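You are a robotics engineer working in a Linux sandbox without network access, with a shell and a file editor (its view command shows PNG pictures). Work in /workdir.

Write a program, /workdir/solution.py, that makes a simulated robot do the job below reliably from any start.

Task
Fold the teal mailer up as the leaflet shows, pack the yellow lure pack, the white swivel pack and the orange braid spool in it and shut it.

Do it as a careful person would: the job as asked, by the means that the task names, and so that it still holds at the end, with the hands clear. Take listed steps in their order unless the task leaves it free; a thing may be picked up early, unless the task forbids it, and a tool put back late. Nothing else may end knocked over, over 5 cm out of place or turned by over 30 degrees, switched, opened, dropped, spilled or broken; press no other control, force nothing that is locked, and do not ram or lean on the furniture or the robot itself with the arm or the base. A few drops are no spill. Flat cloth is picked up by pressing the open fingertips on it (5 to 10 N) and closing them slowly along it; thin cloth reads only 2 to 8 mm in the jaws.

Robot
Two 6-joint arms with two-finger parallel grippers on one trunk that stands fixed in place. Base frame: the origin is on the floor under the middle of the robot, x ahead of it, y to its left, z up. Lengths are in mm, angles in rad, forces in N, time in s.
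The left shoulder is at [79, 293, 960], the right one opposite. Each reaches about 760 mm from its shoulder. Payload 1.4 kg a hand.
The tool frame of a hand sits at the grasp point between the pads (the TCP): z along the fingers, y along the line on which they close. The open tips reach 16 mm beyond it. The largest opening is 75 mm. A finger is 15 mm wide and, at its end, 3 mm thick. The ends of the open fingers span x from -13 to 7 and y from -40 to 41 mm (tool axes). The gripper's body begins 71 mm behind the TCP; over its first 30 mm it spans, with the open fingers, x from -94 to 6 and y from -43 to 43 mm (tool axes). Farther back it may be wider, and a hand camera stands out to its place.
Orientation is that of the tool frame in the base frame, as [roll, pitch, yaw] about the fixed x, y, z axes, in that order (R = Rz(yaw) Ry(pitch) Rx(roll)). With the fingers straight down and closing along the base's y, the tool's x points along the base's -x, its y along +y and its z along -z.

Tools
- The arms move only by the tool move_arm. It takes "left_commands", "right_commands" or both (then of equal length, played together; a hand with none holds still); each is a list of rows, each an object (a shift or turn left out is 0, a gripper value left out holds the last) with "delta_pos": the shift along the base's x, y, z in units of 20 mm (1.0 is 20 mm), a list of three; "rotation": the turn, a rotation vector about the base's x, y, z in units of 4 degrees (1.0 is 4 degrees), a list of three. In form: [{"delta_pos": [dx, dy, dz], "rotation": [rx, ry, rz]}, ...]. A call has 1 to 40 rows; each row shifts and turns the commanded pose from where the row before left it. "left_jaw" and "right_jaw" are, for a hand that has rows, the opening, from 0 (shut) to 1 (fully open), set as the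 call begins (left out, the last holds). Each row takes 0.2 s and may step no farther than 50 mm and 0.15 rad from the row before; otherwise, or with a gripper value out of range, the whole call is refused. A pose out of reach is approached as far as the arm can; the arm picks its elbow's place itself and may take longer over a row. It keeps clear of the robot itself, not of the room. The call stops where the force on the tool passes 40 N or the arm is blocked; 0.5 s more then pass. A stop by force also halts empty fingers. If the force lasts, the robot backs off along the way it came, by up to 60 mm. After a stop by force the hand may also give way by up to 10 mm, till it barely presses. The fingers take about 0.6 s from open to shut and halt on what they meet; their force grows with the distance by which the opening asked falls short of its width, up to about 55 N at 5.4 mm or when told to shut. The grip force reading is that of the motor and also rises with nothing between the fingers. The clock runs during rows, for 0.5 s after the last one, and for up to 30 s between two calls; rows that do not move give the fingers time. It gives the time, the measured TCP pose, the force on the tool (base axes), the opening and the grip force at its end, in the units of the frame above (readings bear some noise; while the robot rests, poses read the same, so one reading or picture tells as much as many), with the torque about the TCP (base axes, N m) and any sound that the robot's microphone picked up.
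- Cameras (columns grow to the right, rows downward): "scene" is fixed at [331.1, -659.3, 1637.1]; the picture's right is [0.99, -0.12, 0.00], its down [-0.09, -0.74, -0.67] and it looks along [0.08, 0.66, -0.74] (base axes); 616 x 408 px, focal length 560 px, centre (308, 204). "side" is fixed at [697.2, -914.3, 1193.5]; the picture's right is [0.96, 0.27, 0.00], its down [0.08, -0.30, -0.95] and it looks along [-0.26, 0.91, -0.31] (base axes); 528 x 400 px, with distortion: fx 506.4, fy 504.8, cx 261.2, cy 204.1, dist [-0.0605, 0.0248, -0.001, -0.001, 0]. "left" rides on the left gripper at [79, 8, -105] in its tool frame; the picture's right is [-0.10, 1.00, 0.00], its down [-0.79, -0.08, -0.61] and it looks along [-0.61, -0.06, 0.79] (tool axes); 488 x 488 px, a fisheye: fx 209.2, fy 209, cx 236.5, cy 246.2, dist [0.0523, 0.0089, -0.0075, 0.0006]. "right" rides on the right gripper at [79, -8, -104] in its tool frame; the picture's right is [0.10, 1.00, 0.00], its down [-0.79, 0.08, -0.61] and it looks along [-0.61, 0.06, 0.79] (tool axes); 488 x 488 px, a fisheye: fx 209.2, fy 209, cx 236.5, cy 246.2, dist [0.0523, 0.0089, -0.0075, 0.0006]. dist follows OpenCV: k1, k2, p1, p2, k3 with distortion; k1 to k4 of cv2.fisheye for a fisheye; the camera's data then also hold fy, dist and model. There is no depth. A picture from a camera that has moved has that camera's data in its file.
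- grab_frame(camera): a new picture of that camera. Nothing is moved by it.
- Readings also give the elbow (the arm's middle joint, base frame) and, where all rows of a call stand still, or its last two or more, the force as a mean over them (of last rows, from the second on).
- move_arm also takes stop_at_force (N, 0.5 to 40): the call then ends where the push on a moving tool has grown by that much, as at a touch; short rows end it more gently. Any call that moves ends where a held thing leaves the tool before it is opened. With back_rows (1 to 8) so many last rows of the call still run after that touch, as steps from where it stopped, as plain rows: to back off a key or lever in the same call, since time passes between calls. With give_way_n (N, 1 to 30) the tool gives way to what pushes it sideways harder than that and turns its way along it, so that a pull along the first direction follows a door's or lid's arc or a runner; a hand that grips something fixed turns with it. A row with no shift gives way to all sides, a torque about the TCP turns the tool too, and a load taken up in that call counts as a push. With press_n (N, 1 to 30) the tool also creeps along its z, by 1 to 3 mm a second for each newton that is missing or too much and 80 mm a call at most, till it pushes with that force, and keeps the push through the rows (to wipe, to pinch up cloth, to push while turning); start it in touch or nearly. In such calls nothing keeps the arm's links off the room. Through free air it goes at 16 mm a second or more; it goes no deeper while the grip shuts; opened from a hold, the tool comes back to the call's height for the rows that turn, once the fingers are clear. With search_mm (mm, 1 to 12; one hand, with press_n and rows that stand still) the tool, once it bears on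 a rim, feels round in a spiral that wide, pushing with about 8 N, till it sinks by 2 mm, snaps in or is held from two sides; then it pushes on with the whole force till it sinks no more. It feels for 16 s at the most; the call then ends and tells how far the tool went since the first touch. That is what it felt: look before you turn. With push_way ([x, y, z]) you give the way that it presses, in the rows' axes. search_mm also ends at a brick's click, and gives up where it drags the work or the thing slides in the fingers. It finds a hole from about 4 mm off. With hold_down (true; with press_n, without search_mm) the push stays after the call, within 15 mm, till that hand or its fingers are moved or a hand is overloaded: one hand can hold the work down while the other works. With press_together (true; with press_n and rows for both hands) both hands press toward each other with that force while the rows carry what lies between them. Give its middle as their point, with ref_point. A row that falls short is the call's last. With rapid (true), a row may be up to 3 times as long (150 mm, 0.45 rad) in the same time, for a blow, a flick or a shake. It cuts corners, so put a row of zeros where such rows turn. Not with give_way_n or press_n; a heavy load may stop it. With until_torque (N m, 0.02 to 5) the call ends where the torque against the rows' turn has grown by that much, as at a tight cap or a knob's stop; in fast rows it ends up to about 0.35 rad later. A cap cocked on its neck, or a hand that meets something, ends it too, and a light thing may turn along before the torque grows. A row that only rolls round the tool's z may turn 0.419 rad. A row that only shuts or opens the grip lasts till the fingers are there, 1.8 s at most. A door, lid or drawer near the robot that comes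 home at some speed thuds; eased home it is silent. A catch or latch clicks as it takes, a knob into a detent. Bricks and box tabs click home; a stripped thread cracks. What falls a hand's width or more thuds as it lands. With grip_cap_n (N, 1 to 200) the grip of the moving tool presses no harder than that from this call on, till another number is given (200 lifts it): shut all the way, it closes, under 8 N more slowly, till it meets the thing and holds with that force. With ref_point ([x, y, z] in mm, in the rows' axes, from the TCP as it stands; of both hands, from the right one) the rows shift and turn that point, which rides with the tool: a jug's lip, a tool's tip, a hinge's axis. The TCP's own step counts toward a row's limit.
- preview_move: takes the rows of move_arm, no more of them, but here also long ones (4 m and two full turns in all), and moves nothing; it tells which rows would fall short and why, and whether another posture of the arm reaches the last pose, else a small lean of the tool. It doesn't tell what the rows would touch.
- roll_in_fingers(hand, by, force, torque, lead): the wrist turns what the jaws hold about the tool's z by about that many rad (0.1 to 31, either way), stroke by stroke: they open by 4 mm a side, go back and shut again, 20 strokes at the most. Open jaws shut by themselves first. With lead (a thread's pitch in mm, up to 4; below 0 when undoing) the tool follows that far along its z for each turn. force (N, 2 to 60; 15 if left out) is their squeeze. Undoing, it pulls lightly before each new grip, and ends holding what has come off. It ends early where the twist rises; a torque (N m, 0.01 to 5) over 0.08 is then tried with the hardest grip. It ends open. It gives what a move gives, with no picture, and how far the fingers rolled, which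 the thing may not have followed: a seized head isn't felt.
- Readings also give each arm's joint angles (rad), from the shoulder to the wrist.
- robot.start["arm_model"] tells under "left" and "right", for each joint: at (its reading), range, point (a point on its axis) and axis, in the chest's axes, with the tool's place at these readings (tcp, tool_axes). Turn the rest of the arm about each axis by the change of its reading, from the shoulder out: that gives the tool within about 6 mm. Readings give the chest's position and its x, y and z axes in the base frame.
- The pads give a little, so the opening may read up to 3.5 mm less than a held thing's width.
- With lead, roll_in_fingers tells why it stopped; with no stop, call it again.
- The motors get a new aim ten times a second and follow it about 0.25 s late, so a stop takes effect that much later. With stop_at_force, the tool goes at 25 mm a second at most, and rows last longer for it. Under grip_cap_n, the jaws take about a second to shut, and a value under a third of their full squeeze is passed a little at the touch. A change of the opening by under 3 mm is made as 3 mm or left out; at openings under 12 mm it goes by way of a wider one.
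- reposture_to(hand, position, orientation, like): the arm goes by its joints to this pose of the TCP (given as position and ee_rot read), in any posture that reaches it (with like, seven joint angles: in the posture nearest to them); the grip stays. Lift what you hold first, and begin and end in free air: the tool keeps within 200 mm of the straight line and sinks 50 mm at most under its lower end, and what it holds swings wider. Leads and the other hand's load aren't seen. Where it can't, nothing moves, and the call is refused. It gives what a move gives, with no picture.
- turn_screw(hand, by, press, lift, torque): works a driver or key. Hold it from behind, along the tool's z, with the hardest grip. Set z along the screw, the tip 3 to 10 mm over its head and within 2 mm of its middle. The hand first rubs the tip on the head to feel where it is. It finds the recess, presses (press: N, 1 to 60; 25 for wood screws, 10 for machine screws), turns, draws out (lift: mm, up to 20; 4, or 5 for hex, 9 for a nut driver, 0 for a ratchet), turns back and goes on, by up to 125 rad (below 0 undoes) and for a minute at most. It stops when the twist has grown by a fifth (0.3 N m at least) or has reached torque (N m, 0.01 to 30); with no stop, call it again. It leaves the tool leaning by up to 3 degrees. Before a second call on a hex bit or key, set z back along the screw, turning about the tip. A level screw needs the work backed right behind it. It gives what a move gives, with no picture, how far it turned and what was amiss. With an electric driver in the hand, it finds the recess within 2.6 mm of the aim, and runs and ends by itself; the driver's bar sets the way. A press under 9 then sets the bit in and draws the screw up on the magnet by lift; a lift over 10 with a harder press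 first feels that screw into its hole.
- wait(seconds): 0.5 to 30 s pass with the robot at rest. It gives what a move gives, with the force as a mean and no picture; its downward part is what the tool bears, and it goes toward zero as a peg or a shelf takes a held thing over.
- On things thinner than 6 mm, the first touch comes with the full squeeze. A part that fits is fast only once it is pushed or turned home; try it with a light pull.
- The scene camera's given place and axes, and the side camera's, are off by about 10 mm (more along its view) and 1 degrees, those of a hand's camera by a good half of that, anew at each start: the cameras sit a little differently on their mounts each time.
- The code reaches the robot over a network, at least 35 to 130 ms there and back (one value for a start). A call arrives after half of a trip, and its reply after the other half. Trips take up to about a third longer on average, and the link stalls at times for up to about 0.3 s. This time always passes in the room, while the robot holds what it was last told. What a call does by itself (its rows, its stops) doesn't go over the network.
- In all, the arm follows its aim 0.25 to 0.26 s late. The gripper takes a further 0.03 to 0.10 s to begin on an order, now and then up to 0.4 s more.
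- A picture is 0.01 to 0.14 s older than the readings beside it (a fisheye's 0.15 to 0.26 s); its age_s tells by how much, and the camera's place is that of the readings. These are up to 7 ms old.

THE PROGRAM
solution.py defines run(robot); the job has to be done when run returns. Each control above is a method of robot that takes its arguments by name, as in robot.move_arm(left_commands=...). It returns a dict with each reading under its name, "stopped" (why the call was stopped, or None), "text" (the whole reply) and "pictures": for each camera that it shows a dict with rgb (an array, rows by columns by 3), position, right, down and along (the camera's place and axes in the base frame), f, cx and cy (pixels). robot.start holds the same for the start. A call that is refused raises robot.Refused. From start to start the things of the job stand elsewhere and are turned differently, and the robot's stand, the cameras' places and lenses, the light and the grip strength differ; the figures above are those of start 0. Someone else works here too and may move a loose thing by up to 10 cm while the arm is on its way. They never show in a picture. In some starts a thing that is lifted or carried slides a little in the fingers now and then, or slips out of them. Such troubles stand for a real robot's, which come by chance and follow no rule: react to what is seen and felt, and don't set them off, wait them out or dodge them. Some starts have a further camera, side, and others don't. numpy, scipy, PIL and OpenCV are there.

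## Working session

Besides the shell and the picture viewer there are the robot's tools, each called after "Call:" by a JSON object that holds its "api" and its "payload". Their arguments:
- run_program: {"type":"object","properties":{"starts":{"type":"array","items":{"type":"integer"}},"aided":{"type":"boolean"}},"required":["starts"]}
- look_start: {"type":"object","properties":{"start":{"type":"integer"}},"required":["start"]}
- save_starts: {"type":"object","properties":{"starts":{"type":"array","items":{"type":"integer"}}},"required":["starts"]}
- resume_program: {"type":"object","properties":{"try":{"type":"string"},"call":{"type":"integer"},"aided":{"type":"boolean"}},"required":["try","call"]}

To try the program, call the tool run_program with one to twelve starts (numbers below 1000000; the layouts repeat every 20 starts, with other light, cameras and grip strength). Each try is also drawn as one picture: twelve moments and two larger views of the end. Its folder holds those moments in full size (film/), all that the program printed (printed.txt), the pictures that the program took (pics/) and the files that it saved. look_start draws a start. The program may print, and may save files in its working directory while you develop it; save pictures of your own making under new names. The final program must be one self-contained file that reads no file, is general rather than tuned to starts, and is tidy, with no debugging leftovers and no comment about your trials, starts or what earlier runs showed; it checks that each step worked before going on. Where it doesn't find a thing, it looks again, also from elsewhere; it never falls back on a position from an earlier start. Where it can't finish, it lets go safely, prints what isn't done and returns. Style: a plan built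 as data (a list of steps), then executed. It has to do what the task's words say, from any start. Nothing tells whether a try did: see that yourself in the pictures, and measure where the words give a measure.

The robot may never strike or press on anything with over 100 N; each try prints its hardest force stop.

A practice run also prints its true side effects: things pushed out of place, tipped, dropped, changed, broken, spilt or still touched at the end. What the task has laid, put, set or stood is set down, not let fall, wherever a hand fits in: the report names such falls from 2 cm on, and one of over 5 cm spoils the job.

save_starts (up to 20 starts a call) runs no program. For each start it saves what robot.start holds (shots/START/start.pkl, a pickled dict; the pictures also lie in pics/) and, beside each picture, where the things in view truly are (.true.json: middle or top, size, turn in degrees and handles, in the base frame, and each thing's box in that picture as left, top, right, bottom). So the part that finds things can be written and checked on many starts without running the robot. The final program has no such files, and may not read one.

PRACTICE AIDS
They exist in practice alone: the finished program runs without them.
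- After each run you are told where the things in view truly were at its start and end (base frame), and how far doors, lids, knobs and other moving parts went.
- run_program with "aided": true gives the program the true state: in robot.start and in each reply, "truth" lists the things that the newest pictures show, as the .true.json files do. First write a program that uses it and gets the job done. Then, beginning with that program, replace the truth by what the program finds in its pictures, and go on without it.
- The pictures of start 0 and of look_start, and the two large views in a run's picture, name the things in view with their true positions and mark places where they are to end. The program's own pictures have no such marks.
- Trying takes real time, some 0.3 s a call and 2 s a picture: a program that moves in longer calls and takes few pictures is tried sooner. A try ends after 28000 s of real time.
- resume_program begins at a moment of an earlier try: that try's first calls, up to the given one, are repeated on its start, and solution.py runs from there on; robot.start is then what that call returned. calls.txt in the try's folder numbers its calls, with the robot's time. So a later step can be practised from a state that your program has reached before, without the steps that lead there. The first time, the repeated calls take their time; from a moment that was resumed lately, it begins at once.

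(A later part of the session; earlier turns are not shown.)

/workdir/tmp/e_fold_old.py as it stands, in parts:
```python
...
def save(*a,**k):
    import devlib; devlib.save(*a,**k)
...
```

View /workdir/tmp/slip237.png

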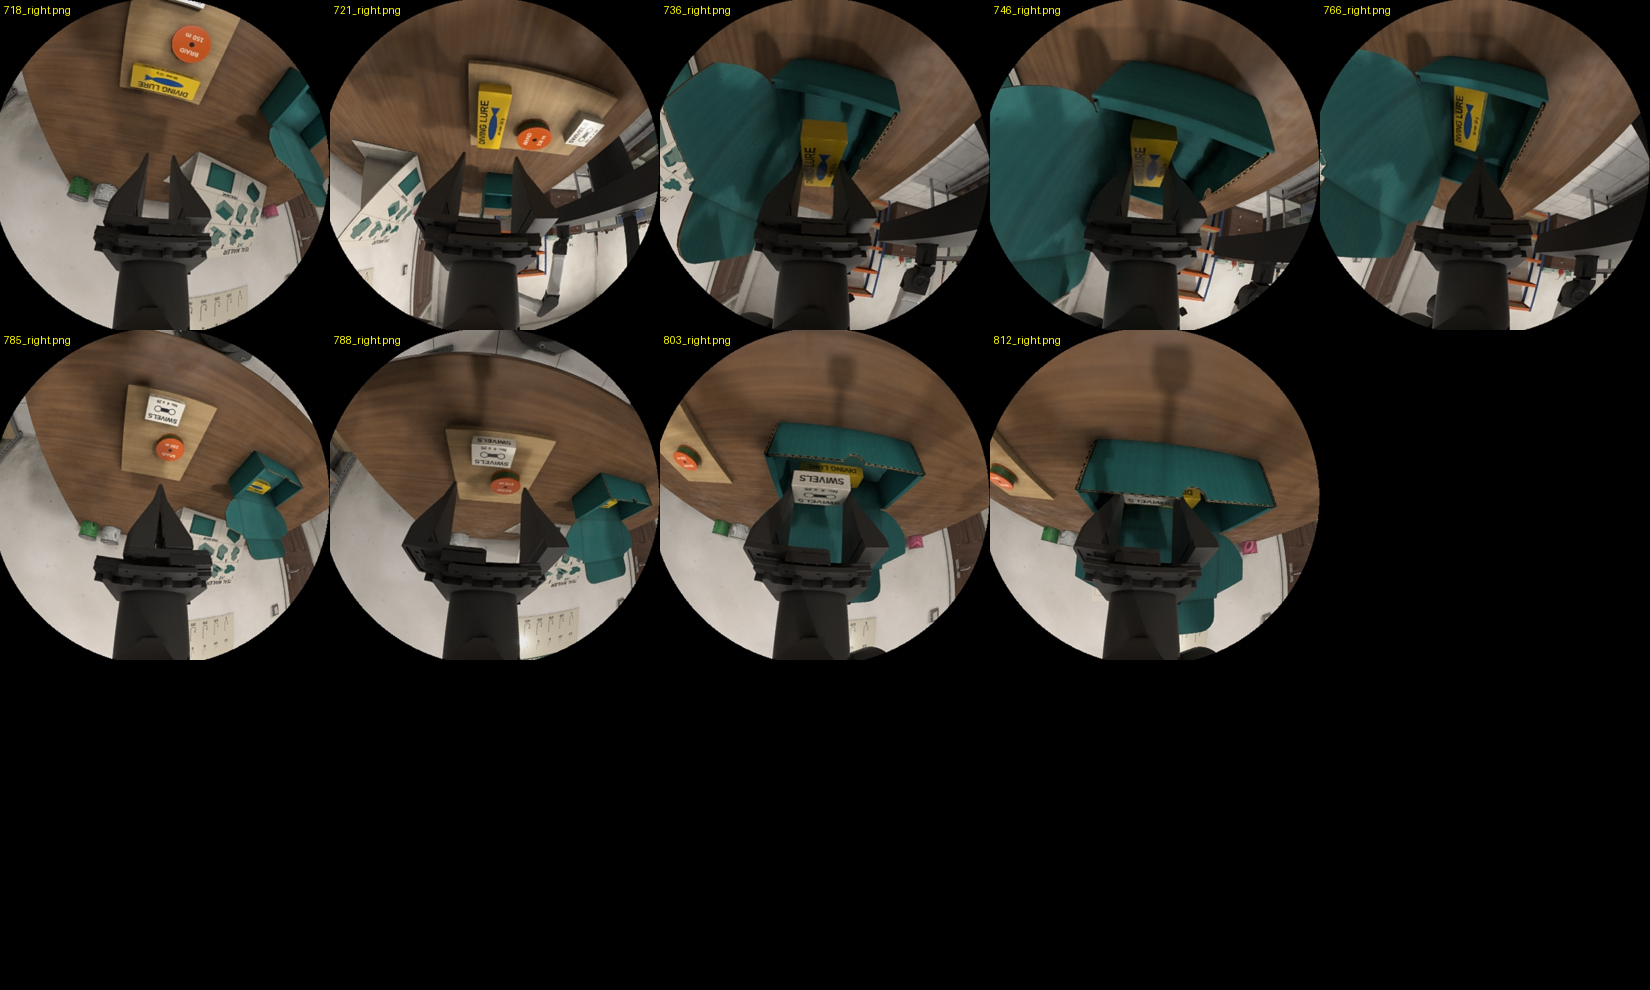

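```bash
cd /workdir && sed -n 1895,2010p solution.py
```

```text
    check_hold(rig.look("right"))
    rig.slide("right", hand(22))
    rig.settle("right")
    rig.slide("right", hand(4))
    rig.push["right"] = -2 * Z
    rig.slide("right", hand(0))
    rig.hold("right", rows=2)
    if not still_held(job):
        raise Trouble(f"the {name} slipped out")
    if rig.miss("right")[2] > 24:
        rig.push["right"] = np.zeros(3)
        rig.slide("right", hand(76))
        raise Trouble(f"the {name} does not go down")
    out = hand(75)
    job.things[name] = Thing(job.box @ pose(turn(Z, facing), (u, v, rise)), job.held.size)
    job.set_down.add(name)
    release(job)
    rig.slide("right", behind(rig.aim("right"), 18), out)


def extent(job, name):
    """The least and greatest u, v and z of a thing in the mailer's frame."""
    corners = apply(inverse(job.box), corners_of(job.things[name]))
    return corners.min(0), corners.max(0)


def push_back(job, name):
    """Slide a thing to the back wall with the shut fingers, to make room for the others."""
    rig, (low, high), width = job.rig, extent(job, name), job.things[name].size[1]

    def at(u, z):
        return job.box @ pose(turn(Y, -15) @ turn(X, 20) @ aim(-Z, -Y), (u, (low[1] + high[1]) / 2, z))

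    start = (low[0] + high[0] - width) / 2 - 12
    rig.travel("left", PARK["left"])
    rig.travel("right", at(start - 2, 75), 0)
    job.glance("right")
    rig.slide("right", at(start, 9), step=10)
    rig.settle("right", 1.5)
    rig.slide("right", at(FRONT - CARD / 2 - width - 2, 9), step=3)
    rig.insist("right", job.box[:3, 0], 1.0)
    rig.push["right"] = np.zeros(3)
    rig.slide("right", at(0, 12), at(-5, 75), step=10)


def stowed(job, name):
    """Whether a thing was set down in the mailer, clear of where the tuck and the wings go."""
    if name not in job.things or (name not in job.set_down and job.setbacks < 3):
        return False
    low, high = extent(job, name)
    return low[0] > -48 and high[0] < FRONT + 4 and max(-low[1], high[1]) < 81 and high[2] < WALL - 8


def packed(job, name):
    return stowed(job, name) and (name != LURE or extent(job, name)[0][0] > 10 or job.setbacks > 2)


def pack(job, name):
    if job.holder is not None or apart(job.box, PACKING) > 60:
        move_mailer(job, PACKING)
        let_go(job)
    if job.setbacks:
        job.find(name)
    if not stowed(job, name):
        pick_up(job, name)
        set_in(job, name)
        job.find(name)
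    if stowed(job, name) and not packed(job, name):
        push_back(job, name)
        job.find(name)


def all_stowed(job):
    return all(stowed(job, name) for name in SIZES)


def tidy_contents(job):
    for name in SIZES:
        if not stowed(job, name):
            pack(job, name)


# ---------------------------------------------------------------- steps: the lid

LID_STATIONS = {"left": station(410, 85, 15), "right": station(405, 105)}
SHUTTING = station(415, 70, -90)
# Spots of the mailer to look at, and from which azimuth, elevation and distance.
AT_LID = {hand: ((30, side * 40, 110), side * 125, 28, 260) for hand, side in SIGN.items()}
AT_FRONT = (0, 0, 60), 207, 31, 329
AT_BACK = (0, 0, 60), -30, 20, 260
# A wing's angle, how far from its crease the finger pushes, the hand's swing and the opening.
WING_PATH = ((12, 30, 14, 0), (28, 30, 30, 0), (45, 30, 42, 0), (60, 33, 42, 0), (75, 36, 25, 0),
             (86, 35, 9, 16), (88, 34, 4, 33), (90, 35, 0, 49), (105, 36, 0, 48), (122, 36, 0, 38),
             (136, 36, 0, 29), (149, 36, 0, 22))


def fold_tuck(job):
    """Pinch the tuck flap and turn it past square, the lid leaning back to meet it."""
    rig, hand, slant = job.rig, "right", np.radians(50)
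    hold_for(job, hand, LID_STATIONS[hand])
    grip = pose(aim(-np.cos(slant) * X + np.sin(slant) * Y, -Y), (LID_END + 22, -35, 0))

    def at(tuck, lid):
        return job.panel("tuck", lid=lid, tuck=tuck) @ grip

    rig.travel(hand, behind(at(job.angles["tuck"], job.angles["lid"]), 75), 36)
    job.glance(hand)
    start, most = (job.angles["tuck"], job.angles["lid"]), (108 + 4 * job.setbacks, -22)
    rig.slide(hand, behind(at(*start), 55))
    rig.settle(hand, 1.5)
    rig.slide(hand, at(*start))
    rig.hold(hand, rows=4, jaws={hand: 0})
    job.expect({"tuck": 61})
    rig.slide(hand, *(at(*a) for a in arc(start, most)))
    rig.wait(12)
    rig.slide(hand, *(at(*a) for a in arc(most, (62, start[1]))))
```

```bash
cd /workdir && python - <<'E'
import glob,os,json
from PIL import Image, ImageDraw
names=['833_right','836_right','861_left','865_right','868_right','871_right','884_right','893_right']
W=Image.new('RGB',(4*400,2*400))
for i,n in enumerate(names):
    f=f'runs/102_start237/pics/{n}.png'
    im=Image.open(f).resize((400,400)); ImageDraw.Draw(im).text((4,4),n,fill='yellow')
    W.paste(im,((i%4)*400,(i//4)*400))
W.save('tmp/slip237b.png')
E
cat runs/102_start237/printed.txt
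```

```text
Trouble trying to pack the orange braid spool: the arm was stopped: stopped in row 6 (right hand): the held thing left the tool; the commanded pose is now the measured one.
The mailer is packed and shut.
```

View /workdir/tmp/slip237b.png

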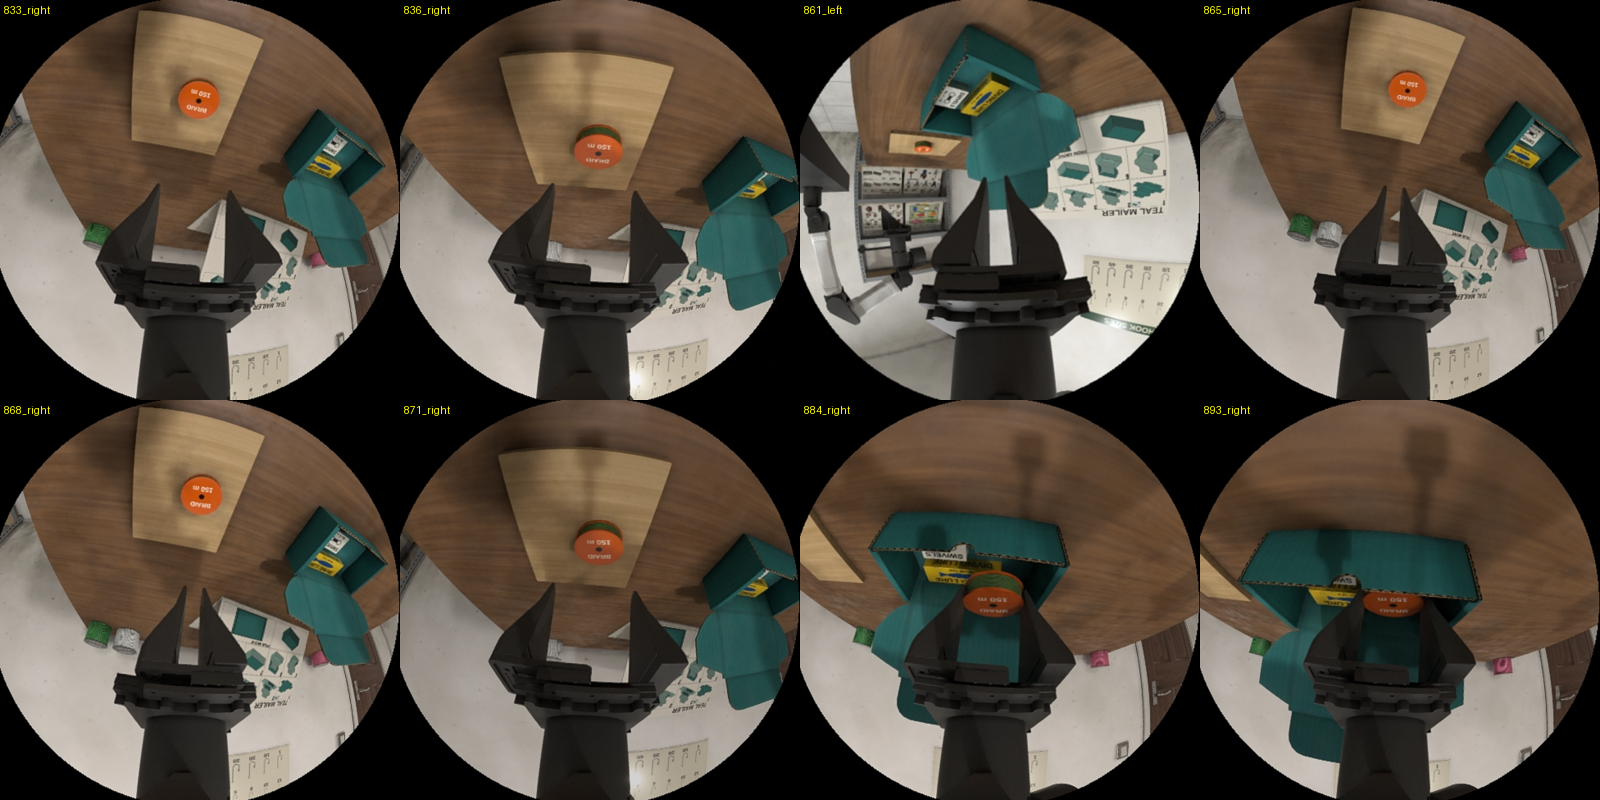

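```bash
cd /workdir && for d in runs/101_start* runs/102_start*; do cmp -s $d/solution.py solution.py || echo "DIFFERS $d"; echo "$d retries=$(grep -c 'Not yet\|Trouble' $d/printed.txt) $(tail -1 $d/printed.txt)"; done; grep -l 'Not yet\|Trouble' runs/10[12]_start*/printed.txt | wc -l; grep -n "open(\|truth\|pickle\|imread\|imwrite" solution.py | head
```

```text
runs/101_start220 retries=1 The mailer is packed and shut.
runs/101_start221 retries=0 The mailer is packed and shut.
runs/101_start222 retries=0 The mailer is packed and shut.
runs/101_start223 retries=1 The mailer is packed and shut.
runs/101_start224 retries=2 The mailer is packed and shut.
runs/101_start225 retries=0 The mailer is packed and shut.
runs/101_start226 retries=1 The mailer is packed and shut.
runs/101_start227 retries=1 The mailer is packed and shut.
runs/101_start228 retries=0 The mailer is packed and shut.
runs/101_start233 retries=2 The mailer is packed and shut.
runs/102_start229 retries=0 The mailer is packed and shut.
runs/102_start230 retries=1 The mailer is packed and shut.
runs/102_start231 retries=2 The mailer is packed and shut.
runs/102_start232 retries=1 The mailer is packed and shut.
runs/102_start234 retries=1 The mailer is packed and shut.
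runs/102_start235 retries=0 The mailer is packed and shut.
runs/102_start236 retries=3 The mailer is packed and shut.
runs/102_start237 retries=1 The mailer is packed and shut.
runs/102_start238 retries=0 The mailer is packed and shut.
runs/102_start239 retries=1 The mailer is packed and shut.
13
```

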